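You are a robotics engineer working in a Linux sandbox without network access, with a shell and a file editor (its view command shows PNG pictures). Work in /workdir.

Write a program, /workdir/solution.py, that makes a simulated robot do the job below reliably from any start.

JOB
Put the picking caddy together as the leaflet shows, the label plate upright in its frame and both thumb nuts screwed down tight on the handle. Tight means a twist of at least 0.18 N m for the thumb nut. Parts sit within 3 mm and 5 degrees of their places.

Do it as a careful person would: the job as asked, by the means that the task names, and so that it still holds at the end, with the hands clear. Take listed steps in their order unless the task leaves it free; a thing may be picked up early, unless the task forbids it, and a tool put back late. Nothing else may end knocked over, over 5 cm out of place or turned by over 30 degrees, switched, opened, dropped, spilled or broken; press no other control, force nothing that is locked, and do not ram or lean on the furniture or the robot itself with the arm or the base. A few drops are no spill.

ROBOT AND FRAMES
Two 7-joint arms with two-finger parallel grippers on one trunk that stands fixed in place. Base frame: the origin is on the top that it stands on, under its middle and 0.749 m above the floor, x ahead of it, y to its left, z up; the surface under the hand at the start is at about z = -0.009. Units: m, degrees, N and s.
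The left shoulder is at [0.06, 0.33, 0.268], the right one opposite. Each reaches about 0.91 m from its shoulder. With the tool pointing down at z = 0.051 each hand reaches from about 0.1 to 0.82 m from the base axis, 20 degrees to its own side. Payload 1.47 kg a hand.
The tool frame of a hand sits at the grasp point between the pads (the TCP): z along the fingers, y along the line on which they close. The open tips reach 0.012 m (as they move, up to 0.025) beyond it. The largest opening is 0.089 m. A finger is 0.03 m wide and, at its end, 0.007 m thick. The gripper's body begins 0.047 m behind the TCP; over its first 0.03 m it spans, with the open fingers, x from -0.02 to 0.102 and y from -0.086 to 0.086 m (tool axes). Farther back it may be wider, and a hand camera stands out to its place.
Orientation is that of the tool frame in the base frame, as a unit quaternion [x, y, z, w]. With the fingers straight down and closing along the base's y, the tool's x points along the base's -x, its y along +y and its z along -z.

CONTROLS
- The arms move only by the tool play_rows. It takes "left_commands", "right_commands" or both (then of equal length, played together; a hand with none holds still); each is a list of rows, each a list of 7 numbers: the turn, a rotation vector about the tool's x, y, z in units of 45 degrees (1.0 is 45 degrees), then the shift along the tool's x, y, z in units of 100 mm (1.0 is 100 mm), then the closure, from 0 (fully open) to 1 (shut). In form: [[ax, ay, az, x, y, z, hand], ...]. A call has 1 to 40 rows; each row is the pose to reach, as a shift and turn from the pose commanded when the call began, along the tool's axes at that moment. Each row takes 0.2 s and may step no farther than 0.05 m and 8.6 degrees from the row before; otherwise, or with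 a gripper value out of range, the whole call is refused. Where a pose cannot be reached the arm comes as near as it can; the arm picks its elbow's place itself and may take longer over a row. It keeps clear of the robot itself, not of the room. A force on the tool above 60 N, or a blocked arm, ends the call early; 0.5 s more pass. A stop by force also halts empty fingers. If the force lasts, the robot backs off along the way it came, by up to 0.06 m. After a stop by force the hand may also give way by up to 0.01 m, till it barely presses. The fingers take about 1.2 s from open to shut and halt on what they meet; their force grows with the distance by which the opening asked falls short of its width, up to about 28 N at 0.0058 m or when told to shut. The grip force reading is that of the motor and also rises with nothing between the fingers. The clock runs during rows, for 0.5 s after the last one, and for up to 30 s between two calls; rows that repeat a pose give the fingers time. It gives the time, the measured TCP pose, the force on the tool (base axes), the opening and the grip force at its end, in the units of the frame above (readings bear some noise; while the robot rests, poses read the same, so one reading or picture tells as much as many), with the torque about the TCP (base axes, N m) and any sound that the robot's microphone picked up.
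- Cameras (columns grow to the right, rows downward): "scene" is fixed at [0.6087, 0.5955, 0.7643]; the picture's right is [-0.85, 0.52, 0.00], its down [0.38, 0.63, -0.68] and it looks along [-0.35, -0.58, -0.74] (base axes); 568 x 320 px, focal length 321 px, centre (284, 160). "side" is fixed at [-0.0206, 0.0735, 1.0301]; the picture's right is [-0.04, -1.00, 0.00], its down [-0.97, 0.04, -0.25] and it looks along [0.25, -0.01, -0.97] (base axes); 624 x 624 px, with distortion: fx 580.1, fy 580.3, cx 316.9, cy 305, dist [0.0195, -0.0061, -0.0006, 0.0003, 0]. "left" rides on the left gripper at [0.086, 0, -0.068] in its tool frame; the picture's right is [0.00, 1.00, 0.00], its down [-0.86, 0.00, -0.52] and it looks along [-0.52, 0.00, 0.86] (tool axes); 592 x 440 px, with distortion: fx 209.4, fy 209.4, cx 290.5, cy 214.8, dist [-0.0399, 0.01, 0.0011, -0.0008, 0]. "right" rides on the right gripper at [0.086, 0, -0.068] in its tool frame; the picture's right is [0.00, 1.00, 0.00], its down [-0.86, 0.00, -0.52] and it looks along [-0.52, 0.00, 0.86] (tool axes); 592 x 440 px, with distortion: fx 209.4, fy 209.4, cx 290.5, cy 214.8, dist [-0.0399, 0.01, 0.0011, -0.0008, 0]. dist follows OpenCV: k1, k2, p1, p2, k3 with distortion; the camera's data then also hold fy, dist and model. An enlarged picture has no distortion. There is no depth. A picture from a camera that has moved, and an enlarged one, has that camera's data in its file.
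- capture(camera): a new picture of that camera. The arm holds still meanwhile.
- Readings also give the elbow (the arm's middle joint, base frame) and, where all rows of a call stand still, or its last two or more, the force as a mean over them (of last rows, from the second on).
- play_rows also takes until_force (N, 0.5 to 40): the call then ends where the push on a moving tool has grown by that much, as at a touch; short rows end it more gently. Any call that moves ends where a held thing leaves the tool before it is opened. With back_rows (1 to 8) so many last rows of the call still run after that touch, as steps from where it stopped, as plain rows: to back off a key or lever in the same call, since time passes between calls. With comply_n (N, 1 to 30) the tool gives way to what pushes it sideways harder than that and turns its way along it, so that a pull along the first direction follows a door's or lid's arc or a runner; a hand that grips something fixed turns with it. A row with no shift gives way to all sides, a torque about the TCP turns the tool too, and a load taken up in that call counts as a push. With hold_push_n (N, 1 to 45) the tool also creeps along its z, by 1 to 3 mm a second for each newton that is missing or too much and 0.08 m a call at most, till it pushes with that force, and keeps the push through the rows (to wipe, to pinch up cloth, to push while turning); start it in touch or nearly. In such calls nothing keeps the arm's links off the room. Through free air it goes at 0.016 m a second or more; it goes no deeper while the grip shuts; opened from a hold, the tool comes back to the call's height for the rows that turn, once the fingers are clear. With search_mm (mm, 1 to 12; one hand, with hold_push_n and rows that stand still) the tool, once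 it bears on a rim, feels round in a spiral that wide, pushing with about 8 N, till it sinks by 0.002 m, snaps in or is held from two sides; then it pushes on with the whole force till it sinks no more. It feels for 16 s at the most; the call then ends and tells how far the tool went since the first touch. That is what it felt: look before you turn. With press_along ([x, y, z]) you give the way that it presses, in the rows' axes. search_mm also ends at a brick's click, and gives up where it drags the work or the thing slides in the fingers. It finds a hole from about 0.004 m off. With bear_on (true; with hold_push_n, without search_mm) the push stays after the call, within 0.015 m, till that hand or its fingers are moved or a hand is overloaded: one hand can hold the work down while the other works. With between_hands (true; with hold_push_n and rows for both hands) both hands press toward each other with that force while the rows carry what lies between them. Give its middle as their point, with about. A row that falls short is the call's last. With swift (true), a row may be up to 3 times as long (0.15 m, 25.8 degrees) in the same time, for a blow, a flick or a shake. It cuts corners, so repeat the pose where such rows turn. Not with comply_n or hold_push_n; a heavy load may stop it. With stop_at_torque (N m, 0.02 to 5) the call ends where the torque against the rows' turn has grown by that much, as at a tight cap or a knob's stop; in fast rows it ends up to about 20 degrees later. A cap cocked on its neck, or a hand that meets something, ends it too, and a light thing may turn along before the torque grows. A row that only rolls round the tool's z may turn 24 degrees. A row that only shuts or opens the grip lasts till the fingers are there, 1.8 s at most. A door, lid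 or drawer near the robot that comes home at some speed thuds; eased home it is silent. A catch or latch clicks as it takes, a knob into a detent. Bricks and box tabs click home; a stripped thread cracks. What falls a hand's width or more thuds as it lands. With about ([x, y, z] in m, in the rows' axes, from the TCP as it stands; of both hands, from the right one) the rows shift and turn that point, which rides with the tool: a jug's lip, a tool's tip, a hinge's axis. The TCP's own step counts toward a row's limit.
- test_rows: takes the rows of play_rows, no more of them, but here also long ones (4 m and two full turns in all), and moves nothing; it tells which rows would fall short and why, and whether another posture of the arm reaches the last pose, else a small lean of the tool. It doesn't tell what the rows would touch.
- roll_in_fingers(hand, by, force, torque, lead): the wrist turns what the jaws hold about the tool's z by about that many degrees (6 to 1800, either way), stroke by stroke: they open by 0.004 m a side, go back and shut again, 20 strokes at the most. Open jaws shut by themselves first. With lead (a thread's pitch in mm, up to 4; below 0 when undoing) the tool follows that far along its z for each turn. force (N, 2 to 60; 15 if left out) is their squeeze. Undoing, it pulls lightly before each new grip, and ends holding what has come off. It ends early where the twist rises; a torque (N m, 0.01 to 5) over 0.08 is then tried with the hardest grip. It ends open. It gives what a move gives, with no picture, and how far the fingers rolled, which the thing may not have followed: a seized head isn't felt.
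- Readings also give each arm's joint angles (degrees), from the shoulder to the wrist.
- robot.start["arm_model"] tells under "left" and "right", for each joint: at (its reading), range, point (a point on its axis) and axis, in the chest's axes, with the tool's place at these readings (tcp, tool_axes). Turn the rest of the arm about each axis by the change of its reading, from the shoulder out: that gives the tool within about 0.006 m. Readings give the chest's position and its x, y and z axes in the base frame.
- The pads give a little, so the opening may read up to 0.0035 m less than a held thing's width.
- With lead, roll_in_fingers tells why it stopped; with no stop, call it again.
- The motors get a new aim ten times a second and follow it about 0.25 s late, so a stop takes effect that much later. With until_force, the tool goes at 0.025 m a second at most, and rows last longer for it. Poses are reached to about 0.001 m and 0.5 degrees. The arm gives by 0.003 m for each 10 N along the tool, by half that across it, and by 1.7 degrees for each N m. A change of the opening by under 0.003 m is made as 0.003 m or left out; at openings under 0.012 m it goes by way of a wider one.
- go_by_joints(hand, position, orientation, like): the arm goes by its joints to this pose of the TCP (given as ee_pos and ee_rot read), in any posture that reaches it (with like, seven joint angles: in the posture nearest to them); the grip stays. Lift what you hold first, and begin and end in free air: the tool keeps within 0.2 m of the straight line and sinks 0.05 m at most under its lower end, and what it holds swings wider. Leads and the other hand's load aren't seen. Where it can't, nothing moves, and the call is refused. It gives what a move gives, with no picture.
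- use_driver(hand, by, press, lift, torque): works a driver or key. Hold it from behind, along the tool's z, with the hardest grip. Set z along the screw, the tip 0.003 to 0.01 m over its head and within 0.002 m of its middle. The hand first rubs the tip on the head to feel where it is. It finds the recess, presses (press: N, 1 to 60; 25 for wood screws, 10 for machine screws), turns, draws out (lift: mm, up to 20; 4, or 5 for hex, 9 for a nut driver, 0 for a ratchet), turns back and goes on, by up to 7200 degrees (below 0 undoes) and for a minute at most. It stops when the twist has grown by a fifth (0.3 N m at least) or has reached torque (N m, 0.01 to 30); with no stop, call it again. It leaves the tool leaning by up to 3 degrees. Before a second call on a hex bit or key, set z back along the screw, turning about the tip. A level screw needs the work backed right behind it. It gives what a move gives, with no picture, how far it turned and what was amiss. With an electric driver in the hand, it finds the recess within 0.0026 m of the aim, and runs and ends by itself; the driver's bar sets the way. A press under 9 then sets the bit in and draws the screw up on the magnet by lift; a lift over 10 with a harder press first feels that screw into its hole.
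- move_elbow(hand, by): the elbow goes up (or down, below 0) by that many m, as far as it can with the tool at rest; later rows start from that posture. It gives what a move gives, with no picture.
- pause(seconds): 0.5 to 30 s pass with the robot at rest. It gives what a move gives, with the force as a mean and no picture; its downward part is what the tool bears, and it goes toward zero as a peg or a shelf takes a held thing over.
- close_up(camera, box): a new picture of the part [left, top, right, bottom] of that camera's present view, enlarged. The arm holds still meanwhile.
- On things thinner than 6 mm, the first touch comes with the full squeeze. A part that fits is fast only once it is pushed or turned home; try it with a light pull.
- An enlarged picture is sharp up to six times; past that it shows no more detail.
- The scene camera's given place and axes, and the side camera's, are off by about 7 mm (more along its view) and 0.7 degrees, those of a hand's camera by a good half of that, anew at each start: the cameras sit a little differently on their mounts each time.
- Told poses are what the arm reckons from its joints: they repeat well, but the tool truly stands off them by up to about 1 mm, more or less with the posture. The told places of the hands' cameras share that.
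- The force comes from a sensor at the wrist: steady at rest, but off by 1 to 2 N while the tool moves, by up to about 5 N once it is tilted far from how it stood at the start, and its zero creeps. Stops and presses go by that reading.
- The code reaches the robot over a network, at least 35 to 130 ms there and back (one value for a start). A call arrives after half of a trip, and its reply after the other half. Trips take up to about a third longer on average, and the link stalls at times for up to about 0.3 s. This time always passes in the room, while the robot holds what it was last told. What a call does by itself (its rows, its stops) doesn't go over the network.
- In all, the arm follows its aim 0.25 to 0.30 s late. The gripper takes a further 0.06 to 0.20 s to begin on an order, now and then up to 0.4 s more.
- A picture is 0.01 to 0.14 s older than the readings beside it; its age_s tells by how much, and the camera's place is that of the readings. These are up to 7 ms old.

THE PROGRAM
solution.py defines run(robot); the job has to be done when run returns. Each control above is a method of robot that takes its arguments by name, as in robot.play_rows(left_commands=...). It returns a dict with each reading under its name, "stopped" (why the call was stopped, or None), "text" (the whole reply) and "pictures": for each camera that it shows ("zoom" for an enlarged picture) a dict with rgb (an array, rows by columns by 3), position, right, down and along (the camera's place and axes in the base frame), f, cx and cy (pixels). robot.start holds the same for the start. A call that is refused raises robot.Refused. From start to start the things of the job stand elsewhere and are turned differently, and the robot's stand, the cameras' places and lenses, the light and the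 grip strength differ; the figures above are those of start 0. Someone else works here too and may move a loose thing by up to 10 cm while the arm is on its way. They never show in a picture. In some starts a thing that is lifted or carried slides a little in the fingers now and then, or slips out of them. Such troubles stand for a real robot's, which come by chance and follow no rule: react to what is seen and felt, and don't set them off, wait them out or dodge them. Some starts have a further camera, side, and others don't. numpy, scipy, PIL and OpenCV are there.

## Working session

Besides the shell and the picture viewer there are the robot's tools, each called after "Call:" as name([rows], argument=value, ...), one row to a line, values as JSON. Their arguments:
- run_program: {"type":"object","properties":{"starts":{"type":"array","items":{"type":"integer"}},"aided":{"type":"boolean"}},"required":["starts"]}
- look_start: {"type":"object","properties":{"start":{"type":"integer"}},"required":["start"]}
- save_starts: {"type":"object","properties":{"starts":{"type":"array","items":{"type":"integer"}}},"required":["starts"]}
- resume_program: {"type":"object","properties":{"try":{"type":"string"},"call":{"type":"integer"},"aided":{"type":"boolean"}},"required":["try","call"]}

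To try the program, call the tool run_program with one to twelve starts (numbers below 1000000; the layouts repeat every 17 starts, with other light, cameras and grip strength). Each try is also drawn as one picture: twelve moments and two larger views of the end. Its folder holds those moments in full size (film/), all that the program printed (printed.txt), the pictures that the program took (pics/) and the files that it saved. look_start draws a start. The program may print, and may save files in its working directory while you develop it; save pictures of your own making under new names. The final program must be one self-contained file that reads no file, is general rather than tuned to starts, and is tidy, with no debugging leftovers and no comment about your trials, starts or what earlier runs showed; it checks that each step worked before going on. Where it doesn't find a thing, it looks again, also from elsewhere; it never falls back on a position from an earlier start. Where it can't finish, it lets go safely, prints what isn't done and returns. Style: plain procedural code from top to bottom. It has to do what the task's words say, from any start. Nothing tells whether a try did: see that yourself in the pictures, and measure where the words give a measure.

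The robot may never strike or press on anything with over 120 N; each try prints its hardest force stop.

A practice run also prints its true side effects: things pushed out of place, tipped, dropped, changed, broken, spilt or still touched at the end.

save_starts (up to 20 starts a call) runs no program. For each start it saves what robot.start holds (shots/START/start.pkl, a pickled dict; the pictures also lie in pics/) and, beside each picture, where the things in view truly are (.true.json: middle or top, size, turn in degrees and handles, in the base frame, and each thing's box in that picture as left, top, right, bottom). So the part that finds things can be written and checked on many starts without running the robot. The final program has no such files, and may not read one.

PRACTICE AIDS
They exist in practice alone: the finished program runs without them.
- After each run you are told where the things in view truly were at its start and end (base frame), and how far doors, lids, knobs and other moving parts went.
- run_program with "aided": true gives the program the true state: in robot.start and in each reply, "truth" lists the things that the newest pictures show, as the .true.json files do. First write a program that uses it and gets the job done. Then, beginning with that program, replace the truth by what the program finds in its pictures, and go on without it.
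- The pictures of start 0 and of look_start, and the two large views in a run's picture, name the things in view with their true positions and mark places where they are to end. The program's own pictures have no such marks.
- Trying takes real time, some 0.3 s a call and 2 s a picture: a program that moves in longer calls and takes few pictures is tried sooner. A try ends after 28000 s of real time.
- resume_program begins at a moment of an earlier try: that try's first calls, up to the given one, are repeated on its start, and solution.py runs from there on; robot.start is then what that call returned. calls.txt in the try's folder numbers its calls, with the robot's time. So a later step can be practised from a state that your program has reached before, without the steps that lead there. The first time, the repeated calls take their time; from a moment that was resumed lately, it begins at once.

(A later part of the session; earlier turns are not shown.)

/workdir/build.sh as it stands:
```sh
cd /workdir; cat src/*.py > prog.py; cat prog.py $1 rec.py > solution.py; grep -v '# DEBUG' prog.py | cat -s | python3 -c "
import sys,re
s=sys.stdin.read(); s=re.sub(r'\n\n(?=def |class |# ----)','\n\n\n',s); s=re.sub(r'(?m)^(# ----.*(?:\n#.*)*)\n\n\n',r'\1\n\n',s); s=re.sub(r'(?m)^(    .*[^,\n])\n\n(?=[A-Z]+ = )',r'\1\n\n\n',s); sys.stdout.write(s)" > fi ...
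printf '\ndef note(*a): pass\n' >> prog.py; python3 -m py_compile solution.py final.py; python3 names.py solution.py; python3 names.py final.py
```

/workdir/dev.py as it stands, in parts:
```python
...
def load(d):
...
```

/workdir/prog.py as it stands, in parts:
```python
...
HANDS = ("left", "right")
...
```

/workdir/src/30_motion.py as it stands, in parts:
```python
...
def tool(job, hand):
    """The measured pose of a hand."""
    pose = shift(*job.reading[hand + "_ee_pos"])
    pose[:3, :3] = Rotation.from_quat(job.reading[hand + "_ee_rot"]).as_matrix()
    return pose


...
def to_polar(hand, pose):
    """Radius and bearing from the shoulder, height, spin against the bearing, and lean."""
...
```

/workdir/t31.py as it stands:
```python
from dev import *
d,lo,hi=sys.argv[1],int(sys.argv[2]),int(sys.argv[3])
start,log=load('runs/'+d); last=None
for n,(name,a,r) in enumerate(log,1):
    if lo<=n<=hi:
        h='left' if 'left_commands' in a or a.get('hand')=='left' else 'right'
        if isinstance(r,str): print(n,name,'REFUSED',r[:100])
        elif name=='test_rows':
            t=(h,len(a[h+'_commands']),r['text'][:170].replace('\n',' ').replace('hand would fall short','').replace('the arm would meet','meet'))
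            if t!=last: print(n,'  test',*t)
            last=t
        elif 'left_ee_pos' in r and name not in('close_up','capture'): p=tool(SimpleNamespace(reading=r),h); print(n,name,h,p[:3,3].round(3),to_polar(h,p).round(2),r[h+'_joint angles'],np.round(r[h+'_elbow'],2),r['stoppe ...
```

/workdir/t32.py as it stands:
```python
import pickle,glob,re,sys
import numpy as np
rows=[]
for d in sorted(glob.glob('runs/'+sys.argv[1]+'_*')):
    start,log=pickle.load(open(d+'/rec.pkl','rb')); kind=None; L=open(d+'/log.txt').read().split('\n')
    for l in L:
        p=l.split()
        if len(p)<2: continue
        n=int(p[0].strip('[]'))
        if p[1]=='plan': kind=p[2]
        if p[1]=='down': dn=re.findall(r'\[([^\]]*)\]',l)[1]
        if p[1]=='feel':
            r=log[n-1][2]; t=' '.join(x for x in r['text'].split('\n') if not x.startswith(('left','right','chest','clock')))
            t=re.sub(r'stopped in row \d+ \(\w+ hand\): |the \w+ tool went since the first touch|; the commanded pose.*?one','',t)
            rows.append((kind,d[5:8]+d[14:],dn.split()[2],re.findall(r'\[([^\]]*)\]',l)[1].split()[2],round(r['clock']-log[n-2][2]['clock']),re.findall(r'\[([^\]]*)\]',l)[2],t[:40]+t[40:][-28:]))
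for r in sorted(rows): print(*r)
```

Call:
run_program(starts=[57,58,59,60,61,62,63,64,65,66,67,68])

```text
start 57: the program ran to its end; ended at 997 s after 446 calls; force stops 0; side effects: none; picture: runs/026_start57/film.png
truly, at the start (base frame, m): long partition middle [0.353, -0.503, 0.029], turned -90.0 degrees; short divider middle [0.313, 0.117, 0.028], turned 0.0 degrees; short divider middle [0.313, 0.067, 0.028], turned 0.0 degrees; short divider middle [0.313, 0.017, 0.028], turned 0.0 degrees; short divider middle [0.313, -0.033, 0.028], turned 0.0 degrees; label plate middle [0.203, 0.022, 0.021], turned -90.0 degrees; carry handle middle [0.046, -0.544, 0.023], turned -128.0 degrees; thumb nut middle [0.394, -0.233, -0.001], turned 80.0 degrees; thumb nut middle [0.262, -0.474, -0.001], turned 30.0 degrees; leaflet middle [0.57, -0.165, 0.123], turned -77.0 degrees; caddy tub middle [0.249, -0.228, 0.036], turned -90.0 degrees
truly, at the end (base frame, m): long partition middle [0.254, -0.229, 0.028], turned 91.0 degrees; short divider middle [0.213, -0.187, 0.027], turned 1.0 degrees; short divider middle [0.292, -0.186, 0.027], turned 1.0 degrees; short divider middle [0.215, -0.272, 0.027], turned 1.0 degrees; short divider middle [0.294, -0.27, 0.027], turned 0.0 degrees; label plate middle [0.171, -0.23, 0.05], turned -89.0 degrees; carry handle middle [0.253, -0.228, 0.095], turned 90.0 degrees; thumb nut middle [0.252, -0.119, 0.077], turned 116.0 degrees; thumb nut middle [0.254, -0.339, 0.077], turned -19.0 degrees
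[446] The caddy is put together.

start 58: the program ran to its end; ended at 1091 s after 586 calls; force stops 0; side effects: none; picture: runs/026_start58/film.png
truly, at the start (base frame, m): long partition middle [0.352, -0.106, 0.034], turned -94.0 degrees; short divider middle [0.357, 0.515, 0.033], turned -4.0 degrees; short divider middle [0.353, 0.465, 0.033], turned -4.0 degrees; short divider middle [0.35, 0.415, 0.033], turned -4.0 degrees; short divider middle [0.346, 0.365, 0.033], turned -4.0 degrees; label plate middle [0.24, 0.428, 0.026], turned -94.0 degrees; carry handle middle [0.165, -0.21, 0.028], turned 150.0 degrees; thumb nut middle [0.316, -0.013, 0.004], turned -92.0 degrees; thumb nut middle [0.146, -0.038, 0.004], turned -170.0 degrees; leaflet middle [0.572, 0.146, 0.128], turned -98.0 degrees; caddy tub middle [0.268, 0.176, 0.041], turned -94.0 degrees
truly, at the end (base frame, m): long partition middle [0.273, 0.175, 0.033], turned -94.0 degrees; short divider middle [0.236, 0.22, 0.032], turned -4.0 degrees; short divider middle [0.315, 0.215, 0.032], turned -4.0 degrees; short divider middle [0.232, 0.136, 0.032], turned -4.0 degrees; short divider middle [0.31, 0.131, 0.032], turned -4.0 degrees; label plate middle [0.191, 0.18, 0.055], turned 86.0 degrees; carry handle middle [0.273, 0.176, 0.1], turned -94.0 degrees; thumb nut middle [0.28, 0.285, 0.082], turned -116.0 degrees; thumb nut middle [0.265, 0.066, 0.082], turned -116.0 degrees
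[586] The caddy is put together.

start 59: the program ran to its end; ended at 1029 s after 556 calls; force stops 0; side effects: none; picture: runs/026_start59/film.png
truly, at the start (base frame, m): long partition middle [0.395, -0.21, 0.038], turned -88.0 degrees; short divider middle [0.329, 0.408, 0.036], turned 2.0 degrees; short divider middle [0.331, 0.358, 0.036], turned 2.0 degrees; short divider middle [0.333, 0.308, 0.036], turned 2.0 degrees; short divider middle [0.335, 0.258, 0.036], turned 2.0 degrees; label plate middle [0.223, 0.308, 0.029], turned -88.0 degrees; carry handle middle [0.34, -0.269, 0.031], turned -78.0 degrees; thumb nut middle [0.128, -0.211, 0.007], turned -8.0 degrees; thumb nut middle [0.053, -0.218, 0.007], turned 62.0 degrees; leaflet middle [0.507, 0.118, 0.132], turned -89.0 degrees; caddy tub middle [0.28, 0.061, 0.044], turned -88.0 degrees
truly, at the end (base frame, m): long partition middle [0.284, 0.061, 0.037], turned -87.0 degrees; short divider middle [0.243, 0.1, 0.035], turned 3.0 degrees; short divider middle [0.322, 0.104, 0.035], turned 3.0 degrees; short divider middle [0.247, 0.016, 0.035], turned 3.0 degrees; short divider middle [0.326, 0.02, 0.035], turned 3.0 degrees; label plate middle [0.202, 0.056, 0.058], turned -87.0 degrees; carry handle middle [0.284, 0.061, 0.103], turned 93.0 degrees; thumb nut middle [0.278, 0.17, 0.085], turned -62.0 degrees; thumb nut middle [0.289, -0.049, 0.085], turned 32.0 degrees
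[556] The caddy is put together.

start 60: the program ran to its end; ended at 1254 s after 809 calls; force stops 0; side effects: none; picture: runs/026_start60/film.png
truly, at the start (base frame, m): long partition middle [0.355, -0.365, 0.035], turned -97.0 degrees; short divider middle [0.387, 0.255, 0.033], turned -7.0 degrees; short divider middle [0.381, 0.205, 0.033], turned -7.0 degrees; short divider middle [0.376, 0.156, 0.033], turned -7.0 degrees; short divider middle [0.37, 0.106, 0.033], turned -7.0 degrees; label plate middle [0.267, 0.173, 0.026], turned -97.0 degrees; carry handle middle [0.468, -0.438, 0.028], turned -100.0 degrees; thumb nut middle [0.118, -0.266, 0.004], turned -7.0 degrees; thumb nut middle [0.292, -0.315, 0.004], turned 172.0 degrees; leaflet middle [0.63, -0.075, 0.129], turned -107.0 degrees; caddy tub middle [0.284, -0.08, 0.041], turned -97.0 degrees
truly, at the end (base frame, m): long partition middle [0.288, -0.081, 0.034], turned 84.0 degrees; short divider middle [0.254, -0.035, 0.032], turned -6.0 degrees; short divider middle [0.332, -0.043, 0.032], turned -6.0 degrees; short divider middle [0.245, -0.119, 0.032], turned -6.0 degrees; short divider middle [0.324, -0.127, 0.032], turned -6.0 degrees; label plate middle [0.206, -0.073, 0.055], turned -96.0 degrees; carry handle middle [0.289, -0.081, 0.1], turned 84.0 degrees; thumb nut middle [0.301, 0.028, 0.082], turned 102.0 degrees; thumb nut middle [0.276, -0.19, 0.082], turned -162.0 degrees
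[809] The caddy is put together.

start 61: the program ran to its end; ended at 972 s after 502 calls; force stops 0; side effects: none; picture: runs/026_start61/film.png
truly, at the start (base frame, m): long partition middle [0.405, -0.28, 0.029], turned -85.0 degrees; short divider middle [0.316, 0.335, 0.027], turned 5.0 degrees; short divider middle [0.32, 0.285, 0.027], turned 5.0 degrees; short divider middle [0.324, 0.235, 0.027], turned 5.0 degrees; short divider middle [0.328, 0.185, 0.027], turned 5.0 degrees; label plate middle [0.214, 0.231, 0.02], turned -85.0 degrees; carry handle middle [0.324, -0.322, 0.022], turned -101.0 degrees; thumb nut middle [0.545, -0.263, -0.002], turned -137.0 degrees; thumb nut middle [0.204, -0.372, -0.002], turned -158.0 degrees; leaflet middle [0.562, 0.021, 0.123], turned -90.0 degrees; caddy tub middle [0.28, -0.014, 0.035], turned -85.0 degrees
truly, at the end (base frame, m): long partition middle [0.284, -0.015, 0.028], turned -85.0 degrees; short divider middle [0.241, 0.024, 0.026], turned 5.0 degrees; short divider middle [0.32, 0.031, 0.026], turned 6.0 degrees; short divider middle [0.249, -0.06, 0.026], turned 5.0 degrees; short divider middle [0.328, -0.053, 0.026], turned 5.0 degrees; label plate middle [0.202, -0.022, 0.049], turned -85.0 degrees; carry handle middle [0.284, -0.014, 0.094], turned -85.0 degrees; thumb nut middle [0.274, 0.095, 0.076], turned -104.0 degrees; thumb nut middle [0.293, -0.124, 0.076], turned -148.0 degrees
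[502] The caddy is put together.

start 62: the program ran to its end; ended at 1038 s after 506 calls; force stops 0; side effects: none; picture: runs/026_start62/film.png
truly, at the start (base frame, m): long partition middle [0.37, -0.293, 0.035], turned -94.0 degrees; short divider middle [0.375, 0.328, 0.034], turned -4.0 degrees; short divider middle [0.372, 0.278, 0.034], turned -4.0 degrees; short divider middle [0.368, 0.228, 0.034], turned -4.0 degrees; short divider middle [0.364, 0.179, 0.034], turned -4.0 degrees; label plate middle [0.259, 0.241, 0.027], turned -94.0 degrees; carry handle middle [0.187, -0.312, 0.029], turned -82.0 degrees; thumb nut middle [0.127, -0.021, 0.005], turned -97.0 degrees; thumb nut middle [0.526, -0.231, 0.005], turned 143.0 degrees; leaflet middle [0.626, 0.022, 0.13], turned -89.0 degrees; caddy tub middle [0.287, -0.011, 0.042], turned -94.0 degrees
truly, at the end (base frame, m): long partition middle [0.29, -0.011, 0.034], turned -94.0 degrees; short divider middle [0.253, 0.034, 0.033], turned -4.0 degrees; short divider middle [0.332, 0.028, 0.033], turned -4.0 degrees; short divider middle [0.247, -0.05, 0.033], turned -4.0 degrees; short divider middle [0.327, -0.056, 0.033], turned -4.0 degrees; label plate middle [0.208, -0.005, 0.056], turned -94.0 degrees; carry handle middle [0.29, -0.01, 0.101], turned -94.0 degrees; thumb nut middle [0.298, 0.099, 0.083], turned -159.0 degrees; thumb nut middle [0.282, -0.121, 0.083], turned 110.0 degrees
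[506] The caddy is put together.

start 63: the program ran to its end; ended at 960 s after 441 calls; force stops 0; side effects: none; picture: runs/026_start63/film.png
truly, at the start (base frame, m): long partition middle [0.416, -0.54, 0.033], turned -84.0 degrees; short divider middle [0.316, 0.073, 0.031], turned 6.0 degrees; short divider middle [0.321, 0.023, 0.031], turned 6.0 degrees; short divider middle [0.325, -0.026, 0.031], turned 6.0 degrees; short divider middle [0.33, -0.076, 0.031], turned 6.0 degrees; label plate middle [0.215, -0.032, 0.024], turned -84.0 degrees; carry handle middle [0.179, -0.569, 0.026], turned 115.0 degrees; thumb nut middle [0.468, -0.448, 0.002], turned -85.0 degrees; thumb nut middle [0.376, -0.6, 0.002], turned -138.0 degrees; leaflet middle [0.621, -0.283, 0.127], turned -75.0 degrees; caddy tub middle [0.286, -0.276, 0.039], turned -84.0 degrees
truly, at the end (base frame, m): long partition middle [0.291, -0.276, 0.032], turned 96.0 degrees; short divider middle [0.247, -0.238, 0.03], turned 6.0 degrees; short divider middle [0.326, -0.23, 0.03], turned 6.0 degrees; short divider middle [0.256, -0.322, 0.03], turned 5.0 degrees; short divider middle [0.335, -0.314, 0.03], turned 6.0 degrees; label plate middle [0.208, -0.285, 0.053], turned -84.0 degrees; carry handle middle [0.291, -0.276, 0.098], turned -84.0 degrees; thumb nut middle [0.279, -0.166, 0.08], turned -11.0 degrees; thumb nut middle [0.301, -0.385, 0.08], turned 135.0 degrees
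[441] The caddy is put together.

start 64: the program ran to its end; ended at 948 s after 488 calls; force stops 0; side effects: none; picture: runs/026_start64/film.png
truly, at the start (base frame, m): long partition middle [0.423, -0.225, 0.03], turned -84.0 degrees; short divider middle [0.32, 0.388, 0.029], turned 6.0 degrees; short divider middle [0.325, 0.338, 0.029], turned 6.0 degrees; short divider middle [0.33, 0.289, 0.029], turned 6.0 degrees; short divider middle [0.335, 0.239, 0.029], turned 6.0 degrees; label plate middle [0.22, 0.282, 0.022], turned -84.0 degrees; carry handle middle [0.354, -0.272, 0.024], turned -101.0 degrees; thumb nut middle [0.169, -0.28, 0.0], turned -168.0 degrees; thumb nut middle [0.228, -0.226, 0.0], turned 64.0 degrees; leaflet middle [0.548, 0.201, 0.124], turned -70.0 degrees; caddy tub middle [0.292, 0.038, 0.037], turned -84.0 degrees
truly, at the end (base frame, m): long partition middle [0.295, 0.04, 0.029], turned -84.0 degrees; short divider middle [0.251, 0.078, 0.028], turned 6.0 degrees; short divider middle [0.33, 0.086, 0.028], turned 6.0 degrees; short divider middle [0.261, -0.007, 0.028], turned 6.0 degrees; short divider middle [0.338, 0.002, 0.028], turned 6.0 degrees; label plate middle [0.213, 0.031, 0.051], turned -84.0 degrees; carry handle middle [0.295, 0.04, 0.095], turned -84.0 degrees; thumb nut middle [0.306, -0.07, 0.077], turned 172.0 degrees; thumb nut middle [0.283, 0.149, 0.077], turned 120.0 degrees
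[488] The caddy is put together.

start 65: the program ran to its end; ended at 959 s after 480 calls; force stops 0; side effects: none; picture: runs/026_start65/film.png
truly, at the start (base frame, m): long partition middle [0.423, -0.251, 0.036], turned -83.0 degrees; short divider middle [0.309, 0.36, 0.034], turned 7.0 degrees; short divider middle [0.315, 0.31, 0.034], turned 7.0 degrees; short divider middle [0.321, 0.261, 0.034], turned 7.0 degrees; short divider middle [0.327, 0.211, 0.034], turned 7.0 degrees; label plate middle [0.211, 0.253, 0.027], turned -83.0 degrees; carry handle middle [0.322, -0.406, 0.029], turned 13.0 degrees; thumb nut middle [0.558, -0.265, 0.005], turned -39.0 degrees; thumb nut middle [0.28, -0.262, 0.005], turned 135.0 degrees; leaflet middle [0.582, 0.013, 0.13], turned -91.0 degrees; caddy tub middle [0.287, 0.01, 0.042], turned -83.0 degrees
truly, at the end (base frame, m): long partition middle [0.292, 0.01, 0.035], turned -83.0 degrees; short divider middle [0.248, 0.047, 0.033], turned 7.0 degrees; short divider middle [0.326, 0.057, 0.033], turned 7.0 degrees; short divider middle [0.259, -0.037, 0.033], turned 7.0 degrees; short divider middle [0.337, -0.027, 0.033], turned 7.0 degrees; label plate middle [0.211, -0.001, 0.056], turned -83.0 degrees; carry handle middle [0.292, 0.01, 0.101], turned 97.0 degrees; thumb nut middle [0.305, -0.099, 0.083], turned 28.0 degrees; thumb nut middle [0.278, 0.119, 0.083], turned 166.0 degrees
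[480] The caddy is put together.

start 66: the program ran to its end; ended at 1026 s after 512 calls; force stops 0; side effects: none; picture: runs/026_start66/film.png
truly, at the start (base frame, m): long partition middle [0.378, -0.083, 0.032], turned -85.0 degrees; short divider middle [0.283, 0.531, 0.031], turned 5.0 degrees; short divider middle [0.288, 0.481, 0.031], turned 5.0 degrees; short divider middle [0.292, 0.431, 0.031], turned 5.0 degrees; short divider middle [0.296, 0.381, 0.031], turned 5.0 degrees; label plate middle [0.182, 0.426, 0.024], turned -85.0 degrees; carry handle middle [0.109, -0.12, 0.026], turned -83.0 degrees; thumb nut middle [0.116, 0.093, 0.002], turned 46.0 degrees; thumb nut middle [0.304, -0.044, 0.002], turned 77.0 degrees; leaflet middle [0.553, 0.154, 0.126], turned -81.0 degrees; caddy tub middle [0.25, 0.181, 0.039], turned -85.0 degrees
truly, at the end (base frame, m): long partition middle [0.255, 0.182, 0.031], turned -85.0 degrees; short divider middle [0.211, 0.22, 0.03], turned 6.0 degrees; short divider middle [0.289, 0.228, 0.03], turned 6.0 degrees; short divider middle [0.22, 0.136, 0.03], turned 5.0 degrees; short divider middle [0.298, 0.144, 0.03], turned 5.0 degrees; label plate middle [0.173, 0.174, 0.053], turned 95.0 degrees; carry handle middle [0.255, 0.182, 0.098], turned -85.0 degrees; thumb nut middle [0.244, 0.292, 0.08], turned -104.0 degrees; thumb nut middle [0.265, 0.073, 0.08], turned 71.0 degrees
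[512] The caddy is put together.

start 67: the program ran to its end; ended at 951 s after 444 calls; force stops 0; side effects: none; picture: runs/026_start67/film.png
truly, at the start (base frame, m): long partition middle [0.424, -0.238, 0.033], turned -85.0 degrees; short divider middle [0.326, 0.375, 0.032], turned 5.0 degrees; short divider middle [0.331, 0.325, 0.032], turned 5.0 degrees; short divider middle [0.336, 0.276, 0.032], turned 5.0 degrees; short divider middle [0.34, 0.226, 0.032], turned 5.0 degrees; label plate middle [0.226, 0.27, 0.025], turned -85.0 degrees; carry handle middle [0.384, -0.253, 0.027], turned -86.0 degrees; thumb nut middle [0.128, -0.033, 0.003], turned -149.0 degrees; thumb nut middle [0.312, -0.224, 0.003], turned -121.0 degrees; leaflet middle [0.615, 0.003, 0.127], turned -96.0 degrees; caddy tub middle [0.295, 0.026, 0.04], turned -85.0 degrees
truly, at the end (base frame, m): long partition middle [0.3, 0.026, 0.032], turned -84.0 degrees; short divider middle [0.256, 0.064, 0.031], turned 6.0 degrees; short divider middle [0.335, 0.071, 0.031], turned 5.0 degrees; short divider middle [0.265, -0.02, 0.031], turned 6.0 degrees; short divider middle [0.344, -0.013, 0.031], turned 6.0 degrees; label plate middle [0.219, 0.017, 0.054], turned -85.0 degrees; carry handle middle [0.3, 0.026, 0.099], turned -84.0 degrees; thumb nut middle [0.289, 0.135, 0.081], turned 80.0 degrees; thumb nut middle [0.31, -0.084, 0.081], turned -102.0 degrees
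[444] The caddy is put together.

start 68: the program ran to its end; ended at 958 s after 445 calls; force stops 0; side effects: none; picture: runs/026_start68/film.png
truly, at the start (base frame, m): long partition middle [0.381, -0.175, 0.029], turned -88.0 degrees; short divider middle [0.314, 0.442, 0.028], turned 2.0 degrees; short divider middle [0.316, 0.392, 0.028], turned 2.0 degrees; short divider middle [0.318, 0.343, 0.028], turned 2.0 degrees; short divider middle [0.321, 0.293, 0.028], turned 2.0 degrees; label plate middle [0.208, 0.343, 0.021], turned -88.0 degrees; carry handle middle [0.149, -0.164, 0.023], turned -161.0 degrees; thumb nut middle [0.281, -0.274, -0.001], turned -33.0 degrees; thumb nut middle [0.516, -0.152, -0.001], turned -4.0 degrees; leaflet middle [0.565, 0.199, 0.123], turned -72.0 degrees; caddy tub middle [0.265, 0.095, 0.036], turned -88.0 degrees
truly, at the end (base frame, m): long partition middle [0.27, 0.094, 0.028], turned -87.0 degrees; short divider middle [0.228, 0.134, 0.027], turned 3.0 degrees; short divider middle [0.307, 0.139, 0.027], turned 3.0 degrees; short divider middle [0.233, 0.05, 0.027], turned 3.0 degrees; short divider middle [0.312, 0.054, 0.027], turned 4.0 degrees; label plate middle [0.187, 0.09, 0.05], turned 93.0 degrees; carry handle middle [0.27, 0.095, 0.095], turned 93.0 degrees; thumb nut middle [0.275, -0.015, 0.077], turned -60.0 degrees; thumb nut middle [0.263, 0.205, 0.077], turned 28.0 degrees
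[445] The caddy is put together.
```

```bash
cd /workdir; python3 tb.py 026; python3 t32.py 026; grep -h " press" runs/026*/log.txt | wc -l; grep -h "play  " runs/026*/log.txt | awk '$3>5' | cut -c1-80 | head -30
```

```text
== 026_start57 done 9 calls 446
== 026_start58 done 9 calls 586
  divi: 195@Lseat1 SLIPsv=(0.35,0.52,0.03)t3/0.70 238@Lseat1 DONE
  nut: 455@Rseat1 <the arm fell short> 499@Rtable5 513@Lseat1f 545@Lseat1 567@Lseat2 DONE
== 026_start59 done 9 calls 556
== 026_start60 done 9 calls 809
   540@NUDGEsv=(0.15,-0.30,0.00)t0/0.64 637@Rtable13 SLIPsv=(0.23,-0.31,0.00)t178/0.67 696@Rtable21 719@Ltable13 739@Lseat0 768@Lseat0 790@Lseat0 DONE
== 026_start61 done 9 calls 502
== 026_start62 done 9 calls 506
  nut: 374@Ltable6 nut?0.04/0.0 <it is not where it was>sv=(0.08,-0.03,0.00)t3/0.64 414@Rtable13 434@Rseat0 462@Rseat0 487@Lseat0 DONE
== 026_start63 done 9 calls 441
== 026_start64 done 9 calls 488
== 026_start65 done 9 calls 480
  nut: 370@Rseat0 nut?0.03/0.0 <it is not where it was>sv=(0.35,-0.33,0.01)t1/0.70 409@Rseat0f 439@Rseat0 461@Rseat0 DONE
== 026_start66 done 9 calls 512
  nut: 365@Lseat3 nut?0.02/0.0 <it is not where it was>sv=(0.12,0.15,0.00)t3/0.56 421@Lseat4 465@Rseat4 491@Rseat3 DONE
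== 026_start67 done 9 calls 444
== 026_start68 done 9 calls 445
divider 02657 62.7 -1.7 22 -2.7, 2.2, 1.9 : [-0.0003, -0.0025, -0.0003]
divider 02657 66.4 3.4 20 0.0, -0.3, 0.3 : [-0.0005, 0.0013, 0.0]
divider 02661 62.7 -1.4 6 0.0, 0.3, 0.2 : [-0.0024, 0.0, -0.0628] it sank and ben, or is held from two sides
divider 02662 64.1 0.2 7 0.0, 0.0, 1.4 : [-0.002, -0.0005, -0.0633] it sank andn, or is held from two sides
divider 02663 62. -1.2 20 8.6, 3.5, 3.6 : [-0.0038, -0.0011, 0.0]
divider 02667 64. 1. 6 -0.4, 0.0, 1.5 : [-0.0014, -0.0007, -0.0623] it sank ann, or is held from two sides
divider 02668 62.4 -0.5 19 -1.0, -0.1, 8.2 : [-0.001, -0.0009, -0.0003]
handle 02659 21.5 3.3 6 -0.4, -0.3, 0.1 : [-0.0043, 0.0001, -0.0182] it sank andn, or is held from two sides
label 02659 35.9 -0.2 5 -0.2, 0.4, 1.5 : [-0.0014, 0.0016, -0.036] it sank and n, or is held from two sides
label 02662 26.7 -0.6 4 -0.1, -0.3, 1.4 : [-0.0005, -0.0007, -0.027] it sank andn, or is held from two sides
nut 02658 11.9 6. 2 -0.1, 0.1, 0.8 : [-0.0011, 0.0017, -0.0052] it sank andn, or is held from two sides
nut 02664 12.3 6.3 2 -1.1, -0.4, 1.2 : [-0.0014, 0.0007, -0.0052] it sank andn, or is held from two sides
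nut 02665 12.8 6.7 5 0.6, 0.2, 0.4 : [-0.0028, -0.0016, -0.0061] it sank ann, or is held from two sides
38
[125]    play  24.7 0.1 [-0.7, 0.6, 0.0] 0.0026 []
[126]    play  38.3 0.6 [0.0, -0.3, 0.3] 0.0026 []
[157]    play  7.4 0.3 [-0.6, -0.6, 0.1] 0.0026 []
[158]    play  57.0 0.4 [-2.7, 2.2, 1.9] 0.0026 []
[187]    play  56.9 0.2 [-0.3, 0.3, 0.4] 0.0026 []
[290]    play  17.5 0.9 [0.0, -2.1, 7.1] 0.0158 []
[92]    play  63.5 0.3 [-0.2, -0.3, 4.5] 0.004 []
[185]    play  62.7 0.2 [-1.3, -0.3, 8.0] 0.0029 []
[474]    play  198.2 7.3 [-1.3, -0.2, -0.8] 0.0263 []
[127]    play  62.6 0.2 [-2.6, 0.8, 7.8] 0.0027 []
[123]    play  62.9 0.2 [-0.6, -0.5, 6.0] 0.0027 []
[182]    play  62.5 0.1 [-0.1, -2.3, 6.8] 0.0033 []
[124]    play  62.9 0.4 [-0.7, -0.4, 4.7] 0.0027 []
[125]    play  18.3 0.1 [0.1, -0.4, 0.0] 0.0028 []
[126]    play  45.1 0.4 [8.6, 3.5, 3.6] 0.0028 []
[128]    play  6.6 0.9 [0.1, -0.3, 0.1] 0.018 []
[186]    play  62.7 0.2 [-2.5, -0.7, 6.7] 0.0028 []
[189]    play  63.1 0.1 [-0.9, -0.8, 3.2] 0.0028 []
[249]    play  26.9 0.3 [0.1, -0.2, 6.8] 0.0028 []
[249]    play  26.8 0.3 [1.2, 0.2, 5.3] 0.0028 []
[127]    play  29.4 0.3 [-0.2, 0.2, 0.7] 0.0027 []
[128]    play  33.6 0.9 [-1.0, -0.1, 8.2] 0.0032 []
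[188]    play  62.7 0.3 [-0.9, -0.4, 3.8] 0.0027 []
[395]    play  5.8 0.4 [-0.1, 0.0, -0.8] 0.0349 []
```

```bash
cd /workdir && python3 t31.py 026_start58 455 500 | cut -c1-230; python3 - <<'E'
import pickle
start,log=pickle.load(open('/workdir/runs/026_start58/rec.pkl','rb'))
import numpy as np
print([l for l in log[473][2]['text'].split('\n') if not l.startswith(('left','right','chest','clock'))])
print(np.round(log[472][1]['right_commands'],2))
E
```

```text
455   test right 6 every row is in reach
456   test right 2 every row is in reach
457 play_rows right [ 0.317 -0.013  0.126] [  0.41  50.95   0.13 193.64   0.     0.  ] [132.8, -18.3, -80.7, 137.6, -24.5, 48.1, 4.9] [ 0.16 -0.36  0.55] None
458 play_rows right [ 0.317 -0.013  0.056] [  0.41  50.98   0.06 193.54   0.     0.  ] [160.1, -20.0, -111.0, 139.9, -32.0, 37.1, 9.8] [ 0.19 -0.32  0.54] None
460   test right 1 every row is in reach
461 play_rows right [ 0.362 -0.034  0.072] [  0.42  44.37   0.07 200.15   0.     0.  ] [153.8, -20.1, -110.1, 136.7, -30.0, 40.2, 1.8] [ 0.19 -0.34  0.54] None
463 play_rows right [ 0.317 -0.014  0.056] [  0.41  50.96   0.06 193.56  -0.06   0.1 ] [160.0, -19.9, -110.9, 140.1, -32.0, 37.0, 9.9] [ 0.19 -0.32  0.54] None
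464 play_rows right [ 0.316 -0.013  0.025] [  0.41  51.06   0.02 193.93   0.1    0.06] [166.6, -26.1, -119.1, 139.4, -42.2, 34.9, 16.5] [ 0.22 -0.32  0.52] None
465 play_rows right [ 0.316 -0.013  0.025] [  0.41  51.06   0.02 193.93   0.     0.  ] [166.6, -26.1, -119.1, 139.4, -42.2, 34.9, 16.5] [ 0.22 -0.32  0.52] None
466 play_rows right [ 0.316 -0.013  0.035] [  0.41  51.1    0.04 193.9    0.     0.  ] [164.0, -24.7, -115.9, 139.6, -39.9, 35.9, 14.9] [ 0.21 -0.32  0.52] None
467 move_elbow right [ 0.316 -0.013  0.035] [  0.41  51.05   0.03 193.94   0.     0.  ] [168.2, -21.4, -120.1, 140.2, -34.5, 33.7, 11.2] [ 0.2  -0.31  0.53] None
468   test right 6 right : row 3, 4 (row 3: the arm is stretched; short by 0.041 m and 1.0 degrees; another posture of the arm reaches the last pose)
469   test right 6 right : row 3, 4, 5, 6 (row 3: joint 1 at its end (1 is at the shoulder); short by 0.215 m and 8.0 degrees; another posture of the arm reaches the la
470   test right 6 right : row 3, 4 (row 3: the arm is stretched; short by 0.059 m and 2.0 degrees; another posture of the arm reaches the last pose)
471   test right 7 right : row 3, 4 (row 3: the arm is stretched; short by 0.082 m and 3.0 degrees; another posture of the arm reaches the last pose)
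472   test right 7 right : row 3, 4, 5 (row 3: the arm is stretched; short by 0.14 m and 5.0 degrees; another posture of the arm reaches the last pose)
473   test right 5 every row is in reach
474 play_rows right [0.394 0.122 0.132] [  0.56  53.49   0.13 182.56   0.01  -0.26] [175.4, -66.2, -93.0, 97.8, -66.9, 84.2, 35.4] [ 0.33 -0.3   0.38] None
475   test right 4 right : row 1, 2, 3, 4 (row 1: joint 1 at its end (1 is at the shoulder); short by 0.024 m and 0.0 degrees; another posture of the arm reaches the la
476   test right 5 right : row 1, 2, 3, 4, 5 (row 1: joint 1 at its end (1 is at the shoulder); short by 0.088 m and 0.0 degrees; another posture of the arm reaches the
477   test right 5 right : row 1, 2, 3, 4, 5 (row 1: joint 1 at its end (1 is at the shoulder); short by 0.186 m and 0.0 degrees; another posture of the arm reaches the
478   test right 3 right : row 1, 2, 3 (row 1: joint 1 at its end (1 is at the shoulder); short by 0.024 m and 0.0 degrees; another posture of the arm reaches the last 
479   test right 4 right : row 1, 2, 3, 4 (row 1: joint 1 at its end (1 is at the shoulder); short by 0.088 m and 0.0 degrees; another posture of the arm reaches the la
480   test right 4 right : row 1, 2, 3, 4 (row 1: joint 1 at its end (1 is at the shoulder); short by 0.186 m and 0.0 degrees; another posture of the arm reaches the la
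481   test right 4 right : row 1, 2, 3, 4 (row 1: joint 1 at its end (1 is at the shoulder); short by 0.024 m and 0.0 degrees; another posture of the arm reaches the la
482   test right 5 right : row 1, 2, 3, 4, 5 (row 1: joint 1 at its end (1 is at the shoulder); short by 0.088 m and 0.0 degrees; another posture of the arm reaches the
483   test right 5 right : row 1, 2, 3, 4, 5 (row 1: joint 1 at its end (1 is at the shoulder); short by 0.186 m and 0.0 degrees; another posture of the arm reaches the
484   test right 3 right : row 1, 2, 3 (row 1: joint 1 at its end (1 is at the shoulder); short by 0.024 m and 0.0 degrees; another posture of the arm reaches the last 
485   test right 4 right : row 1, 2, 3, 4 (row 1: joint 1 at its end (1 is at the shoulder); short by 0.088 m and 0.0 degrees; another posture of the arm reaches the la
486   test right 4 right : row 1, 2, 3, 4 (row 1: joint 1 at its end (1 is at the shoulder); short by 0.186 m and 0.0 degrees; another posture of the arm reaches the la
487   test right 5 right : row 1, 2, 3, 4, 5 (row 1: joint 1 at its end (1 is at the shoulder); short by 0.024 m and 0.0 degrees; another posture of the arm reaches the
488   test right 6 right : row 1, 2, 3, 4, 5, 6 (row 1: joint 1 at its end (1 is at the shoulder); short by 0.088 m and 0.0 degrees; another posture of the arm reaches 
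489   test right 6 right : row 1, 2, 3, 4, 5, 6 (row 1: joint 1 at its end (1 is at the shoulder); short by 0.186 m and 0.0 degrees; another posture of the arm reaches 
490   test right 5 right : row 1, 2, 3, 4, 5 (row 1: joint 1 at its end (1 is at the shoulder); short by 0.024 m and 0.0 degrees; another posture of the arm reaches the
491   test right 6 right : row 1, 2, 3, 4, 5, 6 (row 1: joint 1 at its end (1 is at the shoulder); short by 0.088 m and 0.0 degrees; another posture of the arm reaches 
492   test right 6 right : row 1, 2, 3, 4, 5, 6 (row 1: joint 1 at its end (1 is at the shoulder); short by 0.186 m and 0.0 degrees; another posture of the arm reaches 
493   test right 4 right : row 1, 2, 3, 4 (row 1: joint 1 at its end (1 is at the shoulder); short by 0.024 m and 0.0 degrees; another posture of the arm reaches the la
494   test right 5 right : row 1, 2, 3, 4, 5 (row 1: joint 1 at its end (1 is at the shoulder); short by 0.088 m and 0.0 degrees; another posture of the arm reaches the
495   test right 5 right : row 1, 2, 3, 4, 5 (row 1: joint 1 at its end (1 is at the shoulder); short by 0.186 m and 0.0 degrees; another posture of the arm reaches the
496   test right 6 right : row 2, 3, 4, 5, 6 (row 2: joint 1 at its end (1 is at the shoulder); short by 0.048 m and 47.0 degrees; another posture of the arm reaches th
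497   test right 6 right : row 1, 2, 3, 4, 5, 6 (row 1: joint 1 at its end (1 is at the shoulder); short by 0.024 m and 0.0 degrees; another posture of the arm reaches 
498   test right 7 right : row 1, 2, 3, 4, 5, 6, 7 (row 1: joint 1 at its end (1 is at the shoulder); short by 0.088 m and 0.0 degrees; another posture of the arm reach
499   test right 2 every row is in reach
500 move_elbow right [0.394 0.121 0.132] [  0.56  53.48   0.13 182.57  -0.05  -0.15] [175.3, -66.1, -93.0, 97.9, -66.8, 84.1, 35.3] [ 0.33 -0.3   0.38] None
[]
[[ 0.    0.    0.    0.    0.   -0.91  1.  ]
 [ 0.    0.    0.29  0.37  0.59 -0.95  1.  ]
 [ 0.    0.    0.1   2.99 -0.4  -1.    1.  ]
 [-0.    0.    0.04  2.55 -1.57 -1.04  1.  ]
 [-0.    0.    0.04  2.55 -1.57 -1.04  1.  ]]
```

```bash
cd /workdir && cat > t34.py <<'E'
import pickle,glob,sys
import numpy as np
for d in sorted(glob.glob('runs/'+sys.argv[1]+'_*')):
    start,log=pickle.load(open(d+'/rec.pkl','rb')); s=d[5:]
    for h in ('left','right'):
        J=np.array([r[h+'_joint angles'] for n,a,r in log if isinstance(r,dict) and 'left_ee_pos' in r]); E=np.array([r[h+'_elbow'] for n,a,r in log if isinstance(r,dict) and 'left_ee_pos' in r])
        s+=' | j3 start %4d end %4d [%4d %4d] j1 [%4d %4d] j5 %d el %.2f'%(start[h+'_joint angles'][2],J[-1,2],J[:,2].min(),J[:,2].max(),J[:,0].min(),J[:,0].max(),abs(J[:,4]).max(),E[:,2].min())
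    print(s, sum('joint 1 at' in r['text'] or 'joint 3 at' in r['text'] for n,a,r in log if n=='test_rows' and isinstance(r,dict)))
for h in ('left','right'): print([j['range'] for j in start['arm_model'][h]['joints']] if 'joints' in start['arm_model'][h] else start['arm_model'][h])
E
python3 t34.py '02[56]'; grep -l go_by_joints src_v*/* *.py 2>/dev/null
```

```text
025_start45 | j3 start    2 end  -29 [ -69   52] j1 [ -34   71] j5 24 el 0.48 | j3 start  -52 end  -25 [ -52   66] j1 [ -70   85] j5 38 el 0.43 0
025_start46 | j3 start    7 end  -29 [ -69  112] j1 [ -43   74] j5 109 el 0.44 | j3 start   27 end  -34 [ -70   66] j1 [ -63   74] j5 94 el 0.20 0
025_start47 | j3 start  -25 end  -29 [ -44   65] j1 [ -54   55] j5 23 el 0.45 | j3 start  -75 end  -31 [ -76   67] j1 [ -46  109] j5 52 el 0.41 0
025_start48 | j3 start    3 end  -32 [ -69   52] j1 [ -33   72] j5 24 el 0.48 | j3 start  -52 end  -30 [ -52   66] j1 [ -67   86] j5 33 el 0.45 0
025_start49 | j3 start    0 end  -26 [ -44   65] j1 [ -81   50] j5 33 el 0.38 | j3 start   14 end  -29 [ -69   52] j1 [ -56   79] j5 37 el 0.41 0
025_start50 | j3 start  -43 end  -18 [ -47   67] j1 [ -67   66] j5 45 el 0.39 | j3 start  -39 end  -31 [ -58   68] j1 [ -48   74] j5 53 el 0.46 0
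025_start51 | j3 start  -26 end  -31 [ -70   49] j1 [ -31   77] j5 28 el 0.42 | j3 start   -3 end  -32 [ -70   47] j1 [ -34   81] j5 28 el 0.48 0
025_start52 | j3 start  -27 end  -30 [ -65   56] j1 [ -42   67] j5 36 el 0.46 | j3 start    4 end  -35 [ -82   54] j1 [ -48  141] j5 74 el 0.40 0
025_start53 | j3 start   22 end  -12 [ -57   62] j1 [ -54   83] j5 42 el 0.37 | j3 start    8 end  -27 [ -66   54] j1 [ -37   70] j5 24 el 0.48 0
025_start54 | j3 start   29 end  -22 [ -43   64] j1 [ -54   52] j5 33 el 0.46 | j3 start   19 end  -24 [ -67   54] j1 [ -40   78] j5 28 el 0.48 0
025_start55 | j3 start  -42 end  -31 [ -48   66] j1 [ -69   78] j5 65 el 0.43 | j3 start  -24 end  -27 [ -40   67] j1 [ -61   61] j5 50 el 0.42 3
025_start56 | j3 start  -39 end  -27 [ -71   54] j1 [ -42   97] j5 71 el 0.27 | j3 start  -38 end  -32 [ -69   53] j1 [ -44   75] j5 27 el 0.48 0
026_start57 | j3 start   12 end  -20 [ -65   56] j1 [ -45   69] j5 27 el 0.48 | j3 start   -1 end  -33 [ -44   66] j1 [ -86   49] j5 40 el 0.37 0
026_start58 | j3 start   23 end  -29 [ -69   59] j1 [ -63   97] j5 67 el 0.35 | j3 start    1 end  -23 [-120   56] j1 [ -51  176] j5 81 el 0.33 28
026_start59 | j3 start   -9 end  -29 [ -77   76] j1 [-103  123] j5 77 el 0.16 | j3 start  -24 end  -30 [ -42   65] j1 [ -55   62] j5 34 el 0.48 0
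026_start60 | j3 start   11 end  -30 [ -70   48] j1 [ -33   76] j5 90 el 0.48 | j3 start   40 end  -30 [ -51   65] j1 [ -72   74] j5 96 el 0.32 0
026_start61 | j3 start   11 end  -30 [ -70   59] j1 [ -33   73] j5 35 el 0.45 | j3 start   42 end  -30 [ -41   66] j1 [ -67   53] j5 29 el 0.45 0
026_start62 | j3 start  -19 end  -17 [ -69   51] j1 [ -52  114] j5 39 el 0.48 | j3 start  -38 end  -31 [ -59   59] j1 [ -39   64] j5 108 el 0.46 0
026_start63 | j3 start    9 end  -13 [ -70   53] j1 [ -53   78] j5 33 el 0.44 | j3 start    0 end  -35 [ -46   66] j1 [ -72   50] j5 39 el 0.46 0
026_start64 | j3 start  -12 end  -30 [ -66   54] j1 [ -38   87] j5 38 el 0.46 | j3 start  -75 end  -30 [ -76   67] j1 [ -66  103] j5 63 el 0.41 0
026_start65 | j3 start  -12 end  -32 [ -69   52] j1 [ -33   71] j5 24 el 0.48 | j3 start  -37 end  -31 [ -51   62] j1 [ -44   70] j5 32 el 0.39 0
026_start66 | j3 start   -1 end   -6 [ -89   66] j1 [ -79  128] j5 88 el 0.16 | j3 start   11 end  -28 [ -70   47] j1 [ -35   83] j5 28 el 0.43 0
026_start67 | j3 start  -12 end  -27 [ -68   53] j1 [ -38   71] j5 42 el 0.39 | j3 start  -38 end  -31 [ -68   70] j1 [ -40   82] j5 35 el 0.45 0
026_start68 | j3 start  -33 end  -29 [ -41   66] j1 [ -61   63] j5 35 el 0.42 | j3 start  -36 end  -32 [ -70   48] j1 [ -38   80] j5 28 el 0.48 0
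{'at': [60.68, -35.05, -33.75, 123.02, -18.68, 87.4, -146.81], 'range': [[-175.0, 175.0], [-116.0, 118.0], [-175.0, 175.0], [-3.0, 181.0], [-175.0, 175.0], [-95.0, 178.0], [-175.0, 175.0]], 'point': [[0.06, 0.33, 0.0], [0.06, 0.33, 0.0], [-0.0224, 0.4767, 0.2399], [0.0205, 0.4598, 0.265], [0.3241, 0.293, 0.3227], [0.3241, 0.293, 0.3227], [0.388, 0.2518, 0.2257]], 'axis': [[0.0, 0.0, -1.0], [0.8719, 0.4897, 0.0], [0.2812, -0.5007, -0.8187], [0.5022, 0.8037, -0.319], [-0.8389, 0.5424, 0.0457], [0.543, 0.8398, 0.0009], [-0.0002, -0.001, 1.0]], 'slides': [False, False, False, False, False, False, False], 'tcp': [0.388, 0.252, 0.0759], 'tool_axes': [[-1.0, -0.0053, -0.0003], [-0.0053, 1.0, 0.001], [0.0002, 0.001, -1.0]]}
{'at': [65.13, -12.28, -36.0, 122.33, -7.74, 67.82, -147.33], 'range': [[-175.0, 175.0], [-116.0, 118.0], [-175.0, 175.0], [-3.0, 181.0], [-175.0, 175.0], [-95.0, 178.0], [-175.0, 175.0]], 'point': [[0.06, -0.33, 0.0], [0.06, -0.33, 0.0], [0.0338, -0.3865, 0.2863], [0.0792, -0.3619, 0.2954], [0.3762, -0.1837, 0.2373], [0.3762, -0.1837, 0.2373], [0.4402, -0.1426, 0.1404]], 'axis': [[0.0, 0.0, 1.0], [-0.9072, 0.4206, 0.0], [-0.0895, -0.193, 0.9771], [-0.4923, 0.8614, 0.125], [0.7794, 0.5002, -0.3771], [-0.54, 0.8416, 0.0003], [0.0003, 0.0005, -1.0]], 'slides': [False, False, False, False, False, False, False], 'tcp': [0.4403, -0.1425, -0.0094], 'tool_axes': [[-1.0, -0.0003, -0.0003], [-0.0003, 1.0, 0.0005], [0.0003, 0.0005, -1.0]]}
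```

```bash
cd /workdir && cat > t35.py <<'E'
from dev import *
for d in sorted(glob.glob('runs/'+sys.argv[1]+'_*')):
    start,log=pickle.load(open(d+'/rec.pkl','rb'))
    for h in HANDS:
        R=[(r[h+'_elbow'][2],n,name,r) for n,(name,a,r) in enumerate(log,1) if isinstance(r,dict) and 'left_ee_pos' in r]
        z,n,name,r=min(R,key=lambda x:x[0])
        if z<0.3: print(d[5:],h,n,name,np.round(r[h+'_ee_pos'],2),to_polar(h,tool(SimpleNamespace(reading=r),h)).round(2),np.round(r[h+'_joint angles']).astype(int),np.round(r[h+'_elbow'],2))
E
python3 t35.py '0[12][0-9]' 2>&1 | tail -40 | cut -c1-200
```

```text
011_start5 left 158 play_rows [0.23 0.33 0.06] [ 0.17  0.41  0.06 92.35 -0.09  0.24] [ 43 -96 -72 181 -72  95 -43] [-0.12  0.57  0.26]
011_start6 right 173 play_rows [ 0.17 -0.23  0.09] [  0.15  42.34   0.09 227.49   0.08   0.08] [  90 -113  -64  181  -63  113    1] [ 0.1  -0.61  0.17]
011_start7 right 212 play_rows [ 0.16 -0.21  0.07] [  0.16  51.52   0.07  98.79  -7.49 -13.  ] [ 124 -114  -73  181  -80  127  150] [ 0.25 -0.53  0.16]
014_start16 right 607 play_rows [0.46 0.04 0.03] [  0.54  42.3    0.03 250.15  27.7   11.18] [ 146  -83 -102  113  -67   52  -44] [ 0.33 -0.45  0.29]
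014_start5 left 318 play_rows [0.23 0.33 0.06] [ 0.17  0.54  0.06 92.7  -0.16 -0.  ] [ 43 -96 -72 181 -72  96 -43] [-0.12  0.57  0.25]
014_start8 left 310 play_rows [0.22 0.31 0.07] [ 0.16 -7.41  0.07 99.85 -0.    0.  ] [  54 -112  -77  181  -77  111  -33] [-0.06  0.58  0.17]
016_start14 left 287 play_rows [0.16 0.25 0.11] [  0.13 -39.48   0.11 136.86   0.09  -0.08] [  87 -116  -53  181  -52  115    5] [0.09 0.61 0.17]
016_start18 left 248 play_rows [0.21 0.34 0.06] [  0.15   4.36   0.06 266.79 -14.79  -0.31] [  18 -107  -85  181  -71  102  114] [-0.19  0.47  0.19]
016_start18 right 551 play_rows [ 0.12 -0.06  0.24] [  0.28  76.93   0.24 103.07  -0.11   0.11] [ -25 -100   44  140   57  126    8] [-0.19 -0.17  0.26]
017_start0 left 360 play_rows [0.23 0.13 0.06] [  0.26 -49.37   0.06 232.35   0.01  -0.34] [ 158   99 -100  163   83  101   -3] [-0.19  0.17  0.23]
017_start10 left 375 play_rows [0.04 0.47 0.22] [  0.14  97.41   0.22  22.38 -17.29 -10.08] [-21 -99 -48 152 -32 120 -93] [-0.23  0.26  0.26]
017_start10 right 2284 play_rows [ 0.21 -0.37  0.02] [  0.15 -15.72   0.02 195.26   0.19  18.06] [-127  109   89  168  -81  122   47] [-0.06 -0.58  0.17]
017_start15 left 1005 play_rows [0.22 0.53 0.2 ] [ 0.26 51.37  0.2  38.79  0.   -0.16] [-140  101  131  149  -58  119  -76] [-0.14  0.55  0.25]
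017_start16 left 766 play_rows [0.3  0.36 0.21] [  0.25   6.73   0.21 293.17  -0.02  -0.26] [  83  101 -132  150   56  119   48] [0.13 0.04 0.25]
017_start18 left 1181 play_rows [0.14 0.43 0.2 ] [  0.13  50.98   0.2   69.02 -34.67 -19.82] [  -7 -110  -62  158  -28  111  -70] [-0.23  0.34  0.19]
017_start18 right 2374 play_rows [ 0.14 -0.58  0.24] [  0.26 -71.86   0.24 251.86   0.11   0.  ] [-145  106  140  141  -56  132    2] [-0.16 -0.52  0.23]
017_start2 left 1162 play_rows [0.04 0.47 0.22] [  0.14  97.32   0.22  22.72 -17.27 -10.12] [ -28  -91  -47  153  -30  114 -101] [-0.22  0.22  0.3 ]
017_start8 left 563 play_rows [ 0.37 -0.16  0.27] [  0.58 -57.64   0.27 151.23 -87.58  -0.6 ] [ 149 -104  -93  123 -121    8   21] [0.33 0.43 0.2 ]
017_start9 left 1229 play_rows [0.05 0.44 0.18] [  0.11  95.48   0.18  24.52 -34.62 -19.98] [ -24 -111  -67  153  -32  126  -85] [-0.22  0.26  0.18]
017_start9 right 1104 play_rows [ 0.14 -0.58  0.25] [  0.26 -71.66   0.25 251.43   0.23  -0.23] [-144  105  141  140  -56  132    2] [-0.16 -0.53  0.23]
019_start0 left 419 play_rows [0.25 0.26 0.2 ] [  0.2  -18.7    0.2  245.89 -14.96  -0.77] [  90  107 -141  157   54  138  -20] [0.09 0.04 0.22]
019_start16 left 1033 play_rows [0.18 0.26 0.11] [  0.13 -29.6    0.11 125.28   0.24   0.09] [  77 -114  -53  181  -53  114   -7] [0.04 0.61 0.18]
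019_start18 left 1047 play_rows [0.21 0.35 0.08] [  0.15   7.51   0.08 263.71  -0.25   0.4 ] [  40 -116  -72  181  -71  116  132] [-0.12  0.54  0.16]
019_start18 right 1494 play_rows [ 0.05 -0.61  0.2 ] [  0.28 -91.29   0.2  211.03   0.14  -0.21] [-162  115  136  144  -66  137   42] [-0.2  -0.45  0.18]
019_start9 right 1272 play_rows [ 0.26 -0.36  0.04] [  0.21  -7.16   0.04 275.17  52.45  -1.83] [-151   98   73  155  -57   84  -85] [-0.17 -0.51  0.21]
020_start20 right 319 play_rows [ 0.13 -0.2   0.03] [  0.14  61.83   0.03 174.54  -6.74   4.33] [105 -86 -81 181 -75  91  49] [ 0.18 -0.6   0.3 ]
020_start22 left 248 play_rows [0.23 0.33 0.06] [ 0.17  0.78  0.06 92.46  0.08 -0.08] [ 43 -98 -73 181 -73  98 -43] [-0.12  0.57  0.24]
020_start25 left 302 play_rows [0.22 0.31 0.06] [  0.16  -7.25   0.06 100.     0.08   0.08] [  55 -115  -79  181  -79  115  -32] [-0.05  0.58  0.15]
021_start25 left 251 play_rows [0.22 0.31 0.06] [  0.16  -7.38   0.06 100.3   -0.08   0.08] [  54 -113  -78  181  -78  113  -32] [-0.06  0.58  0.16]
021_start42 left 255 play_rows [0.22 0.31 0.07] [ 0.16 -7.25  0.07 99.68 -0.    0.  ] [  54 -115  -79  181  -78  115  -32] [-0.05  0.58  0.15]
022_start25 left 249 play_rows [0.22 0.31 0.07] [ 0.16 -7.38  0.07 99.98 -0.08 -0.08] [  54 -113  -78  181  -77  113  -32] [-0.06  0.58  0.16]
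022_start36 right 263 play_rows [0.38 0.32 0.08] [  0.72  63.86   0.08 110.27  -0.42  -8.13] [ 66  87 -26   1  18  89  71] [ 0.2  -0.07  0.24]
022_start39 left 251 play_rows [0.23 0.33 0.07] [ 0.17  0.44  0.07 92.56 -0.    0.16] [ 44 -97 -69 180 -69  96 -42] [-0.11  0.57  0.25]
022_start40 left 377 play_rows [ 0.21 -0.19  0.1 ] [  0.54 -73.31   0.1  253.43   0.11   0.23] [ 15  98 108 104 -94 109 117] [0.33 0.21 0.24]
022_start42 left 257 play_rows [0.22 0.31 0.07] [ 0.16 -7.36  0.07 99.95  0.16  0.  ] [  53 -108  -75  181  -75  108  -33] [-0.07  0.59  0.19]
Traceback (most recent call last):
  File "/workdir/t35.py", line 3, in <module>
    start,log=pickle.load(open(d+'/rec.pkl','rb'))
                          ~~~~^^^^^^^^^^^^^^^^^^^
FileNotFoundError: [Errno 2] No such file or directory: 'runs/023_start33/rec.pkl'
```

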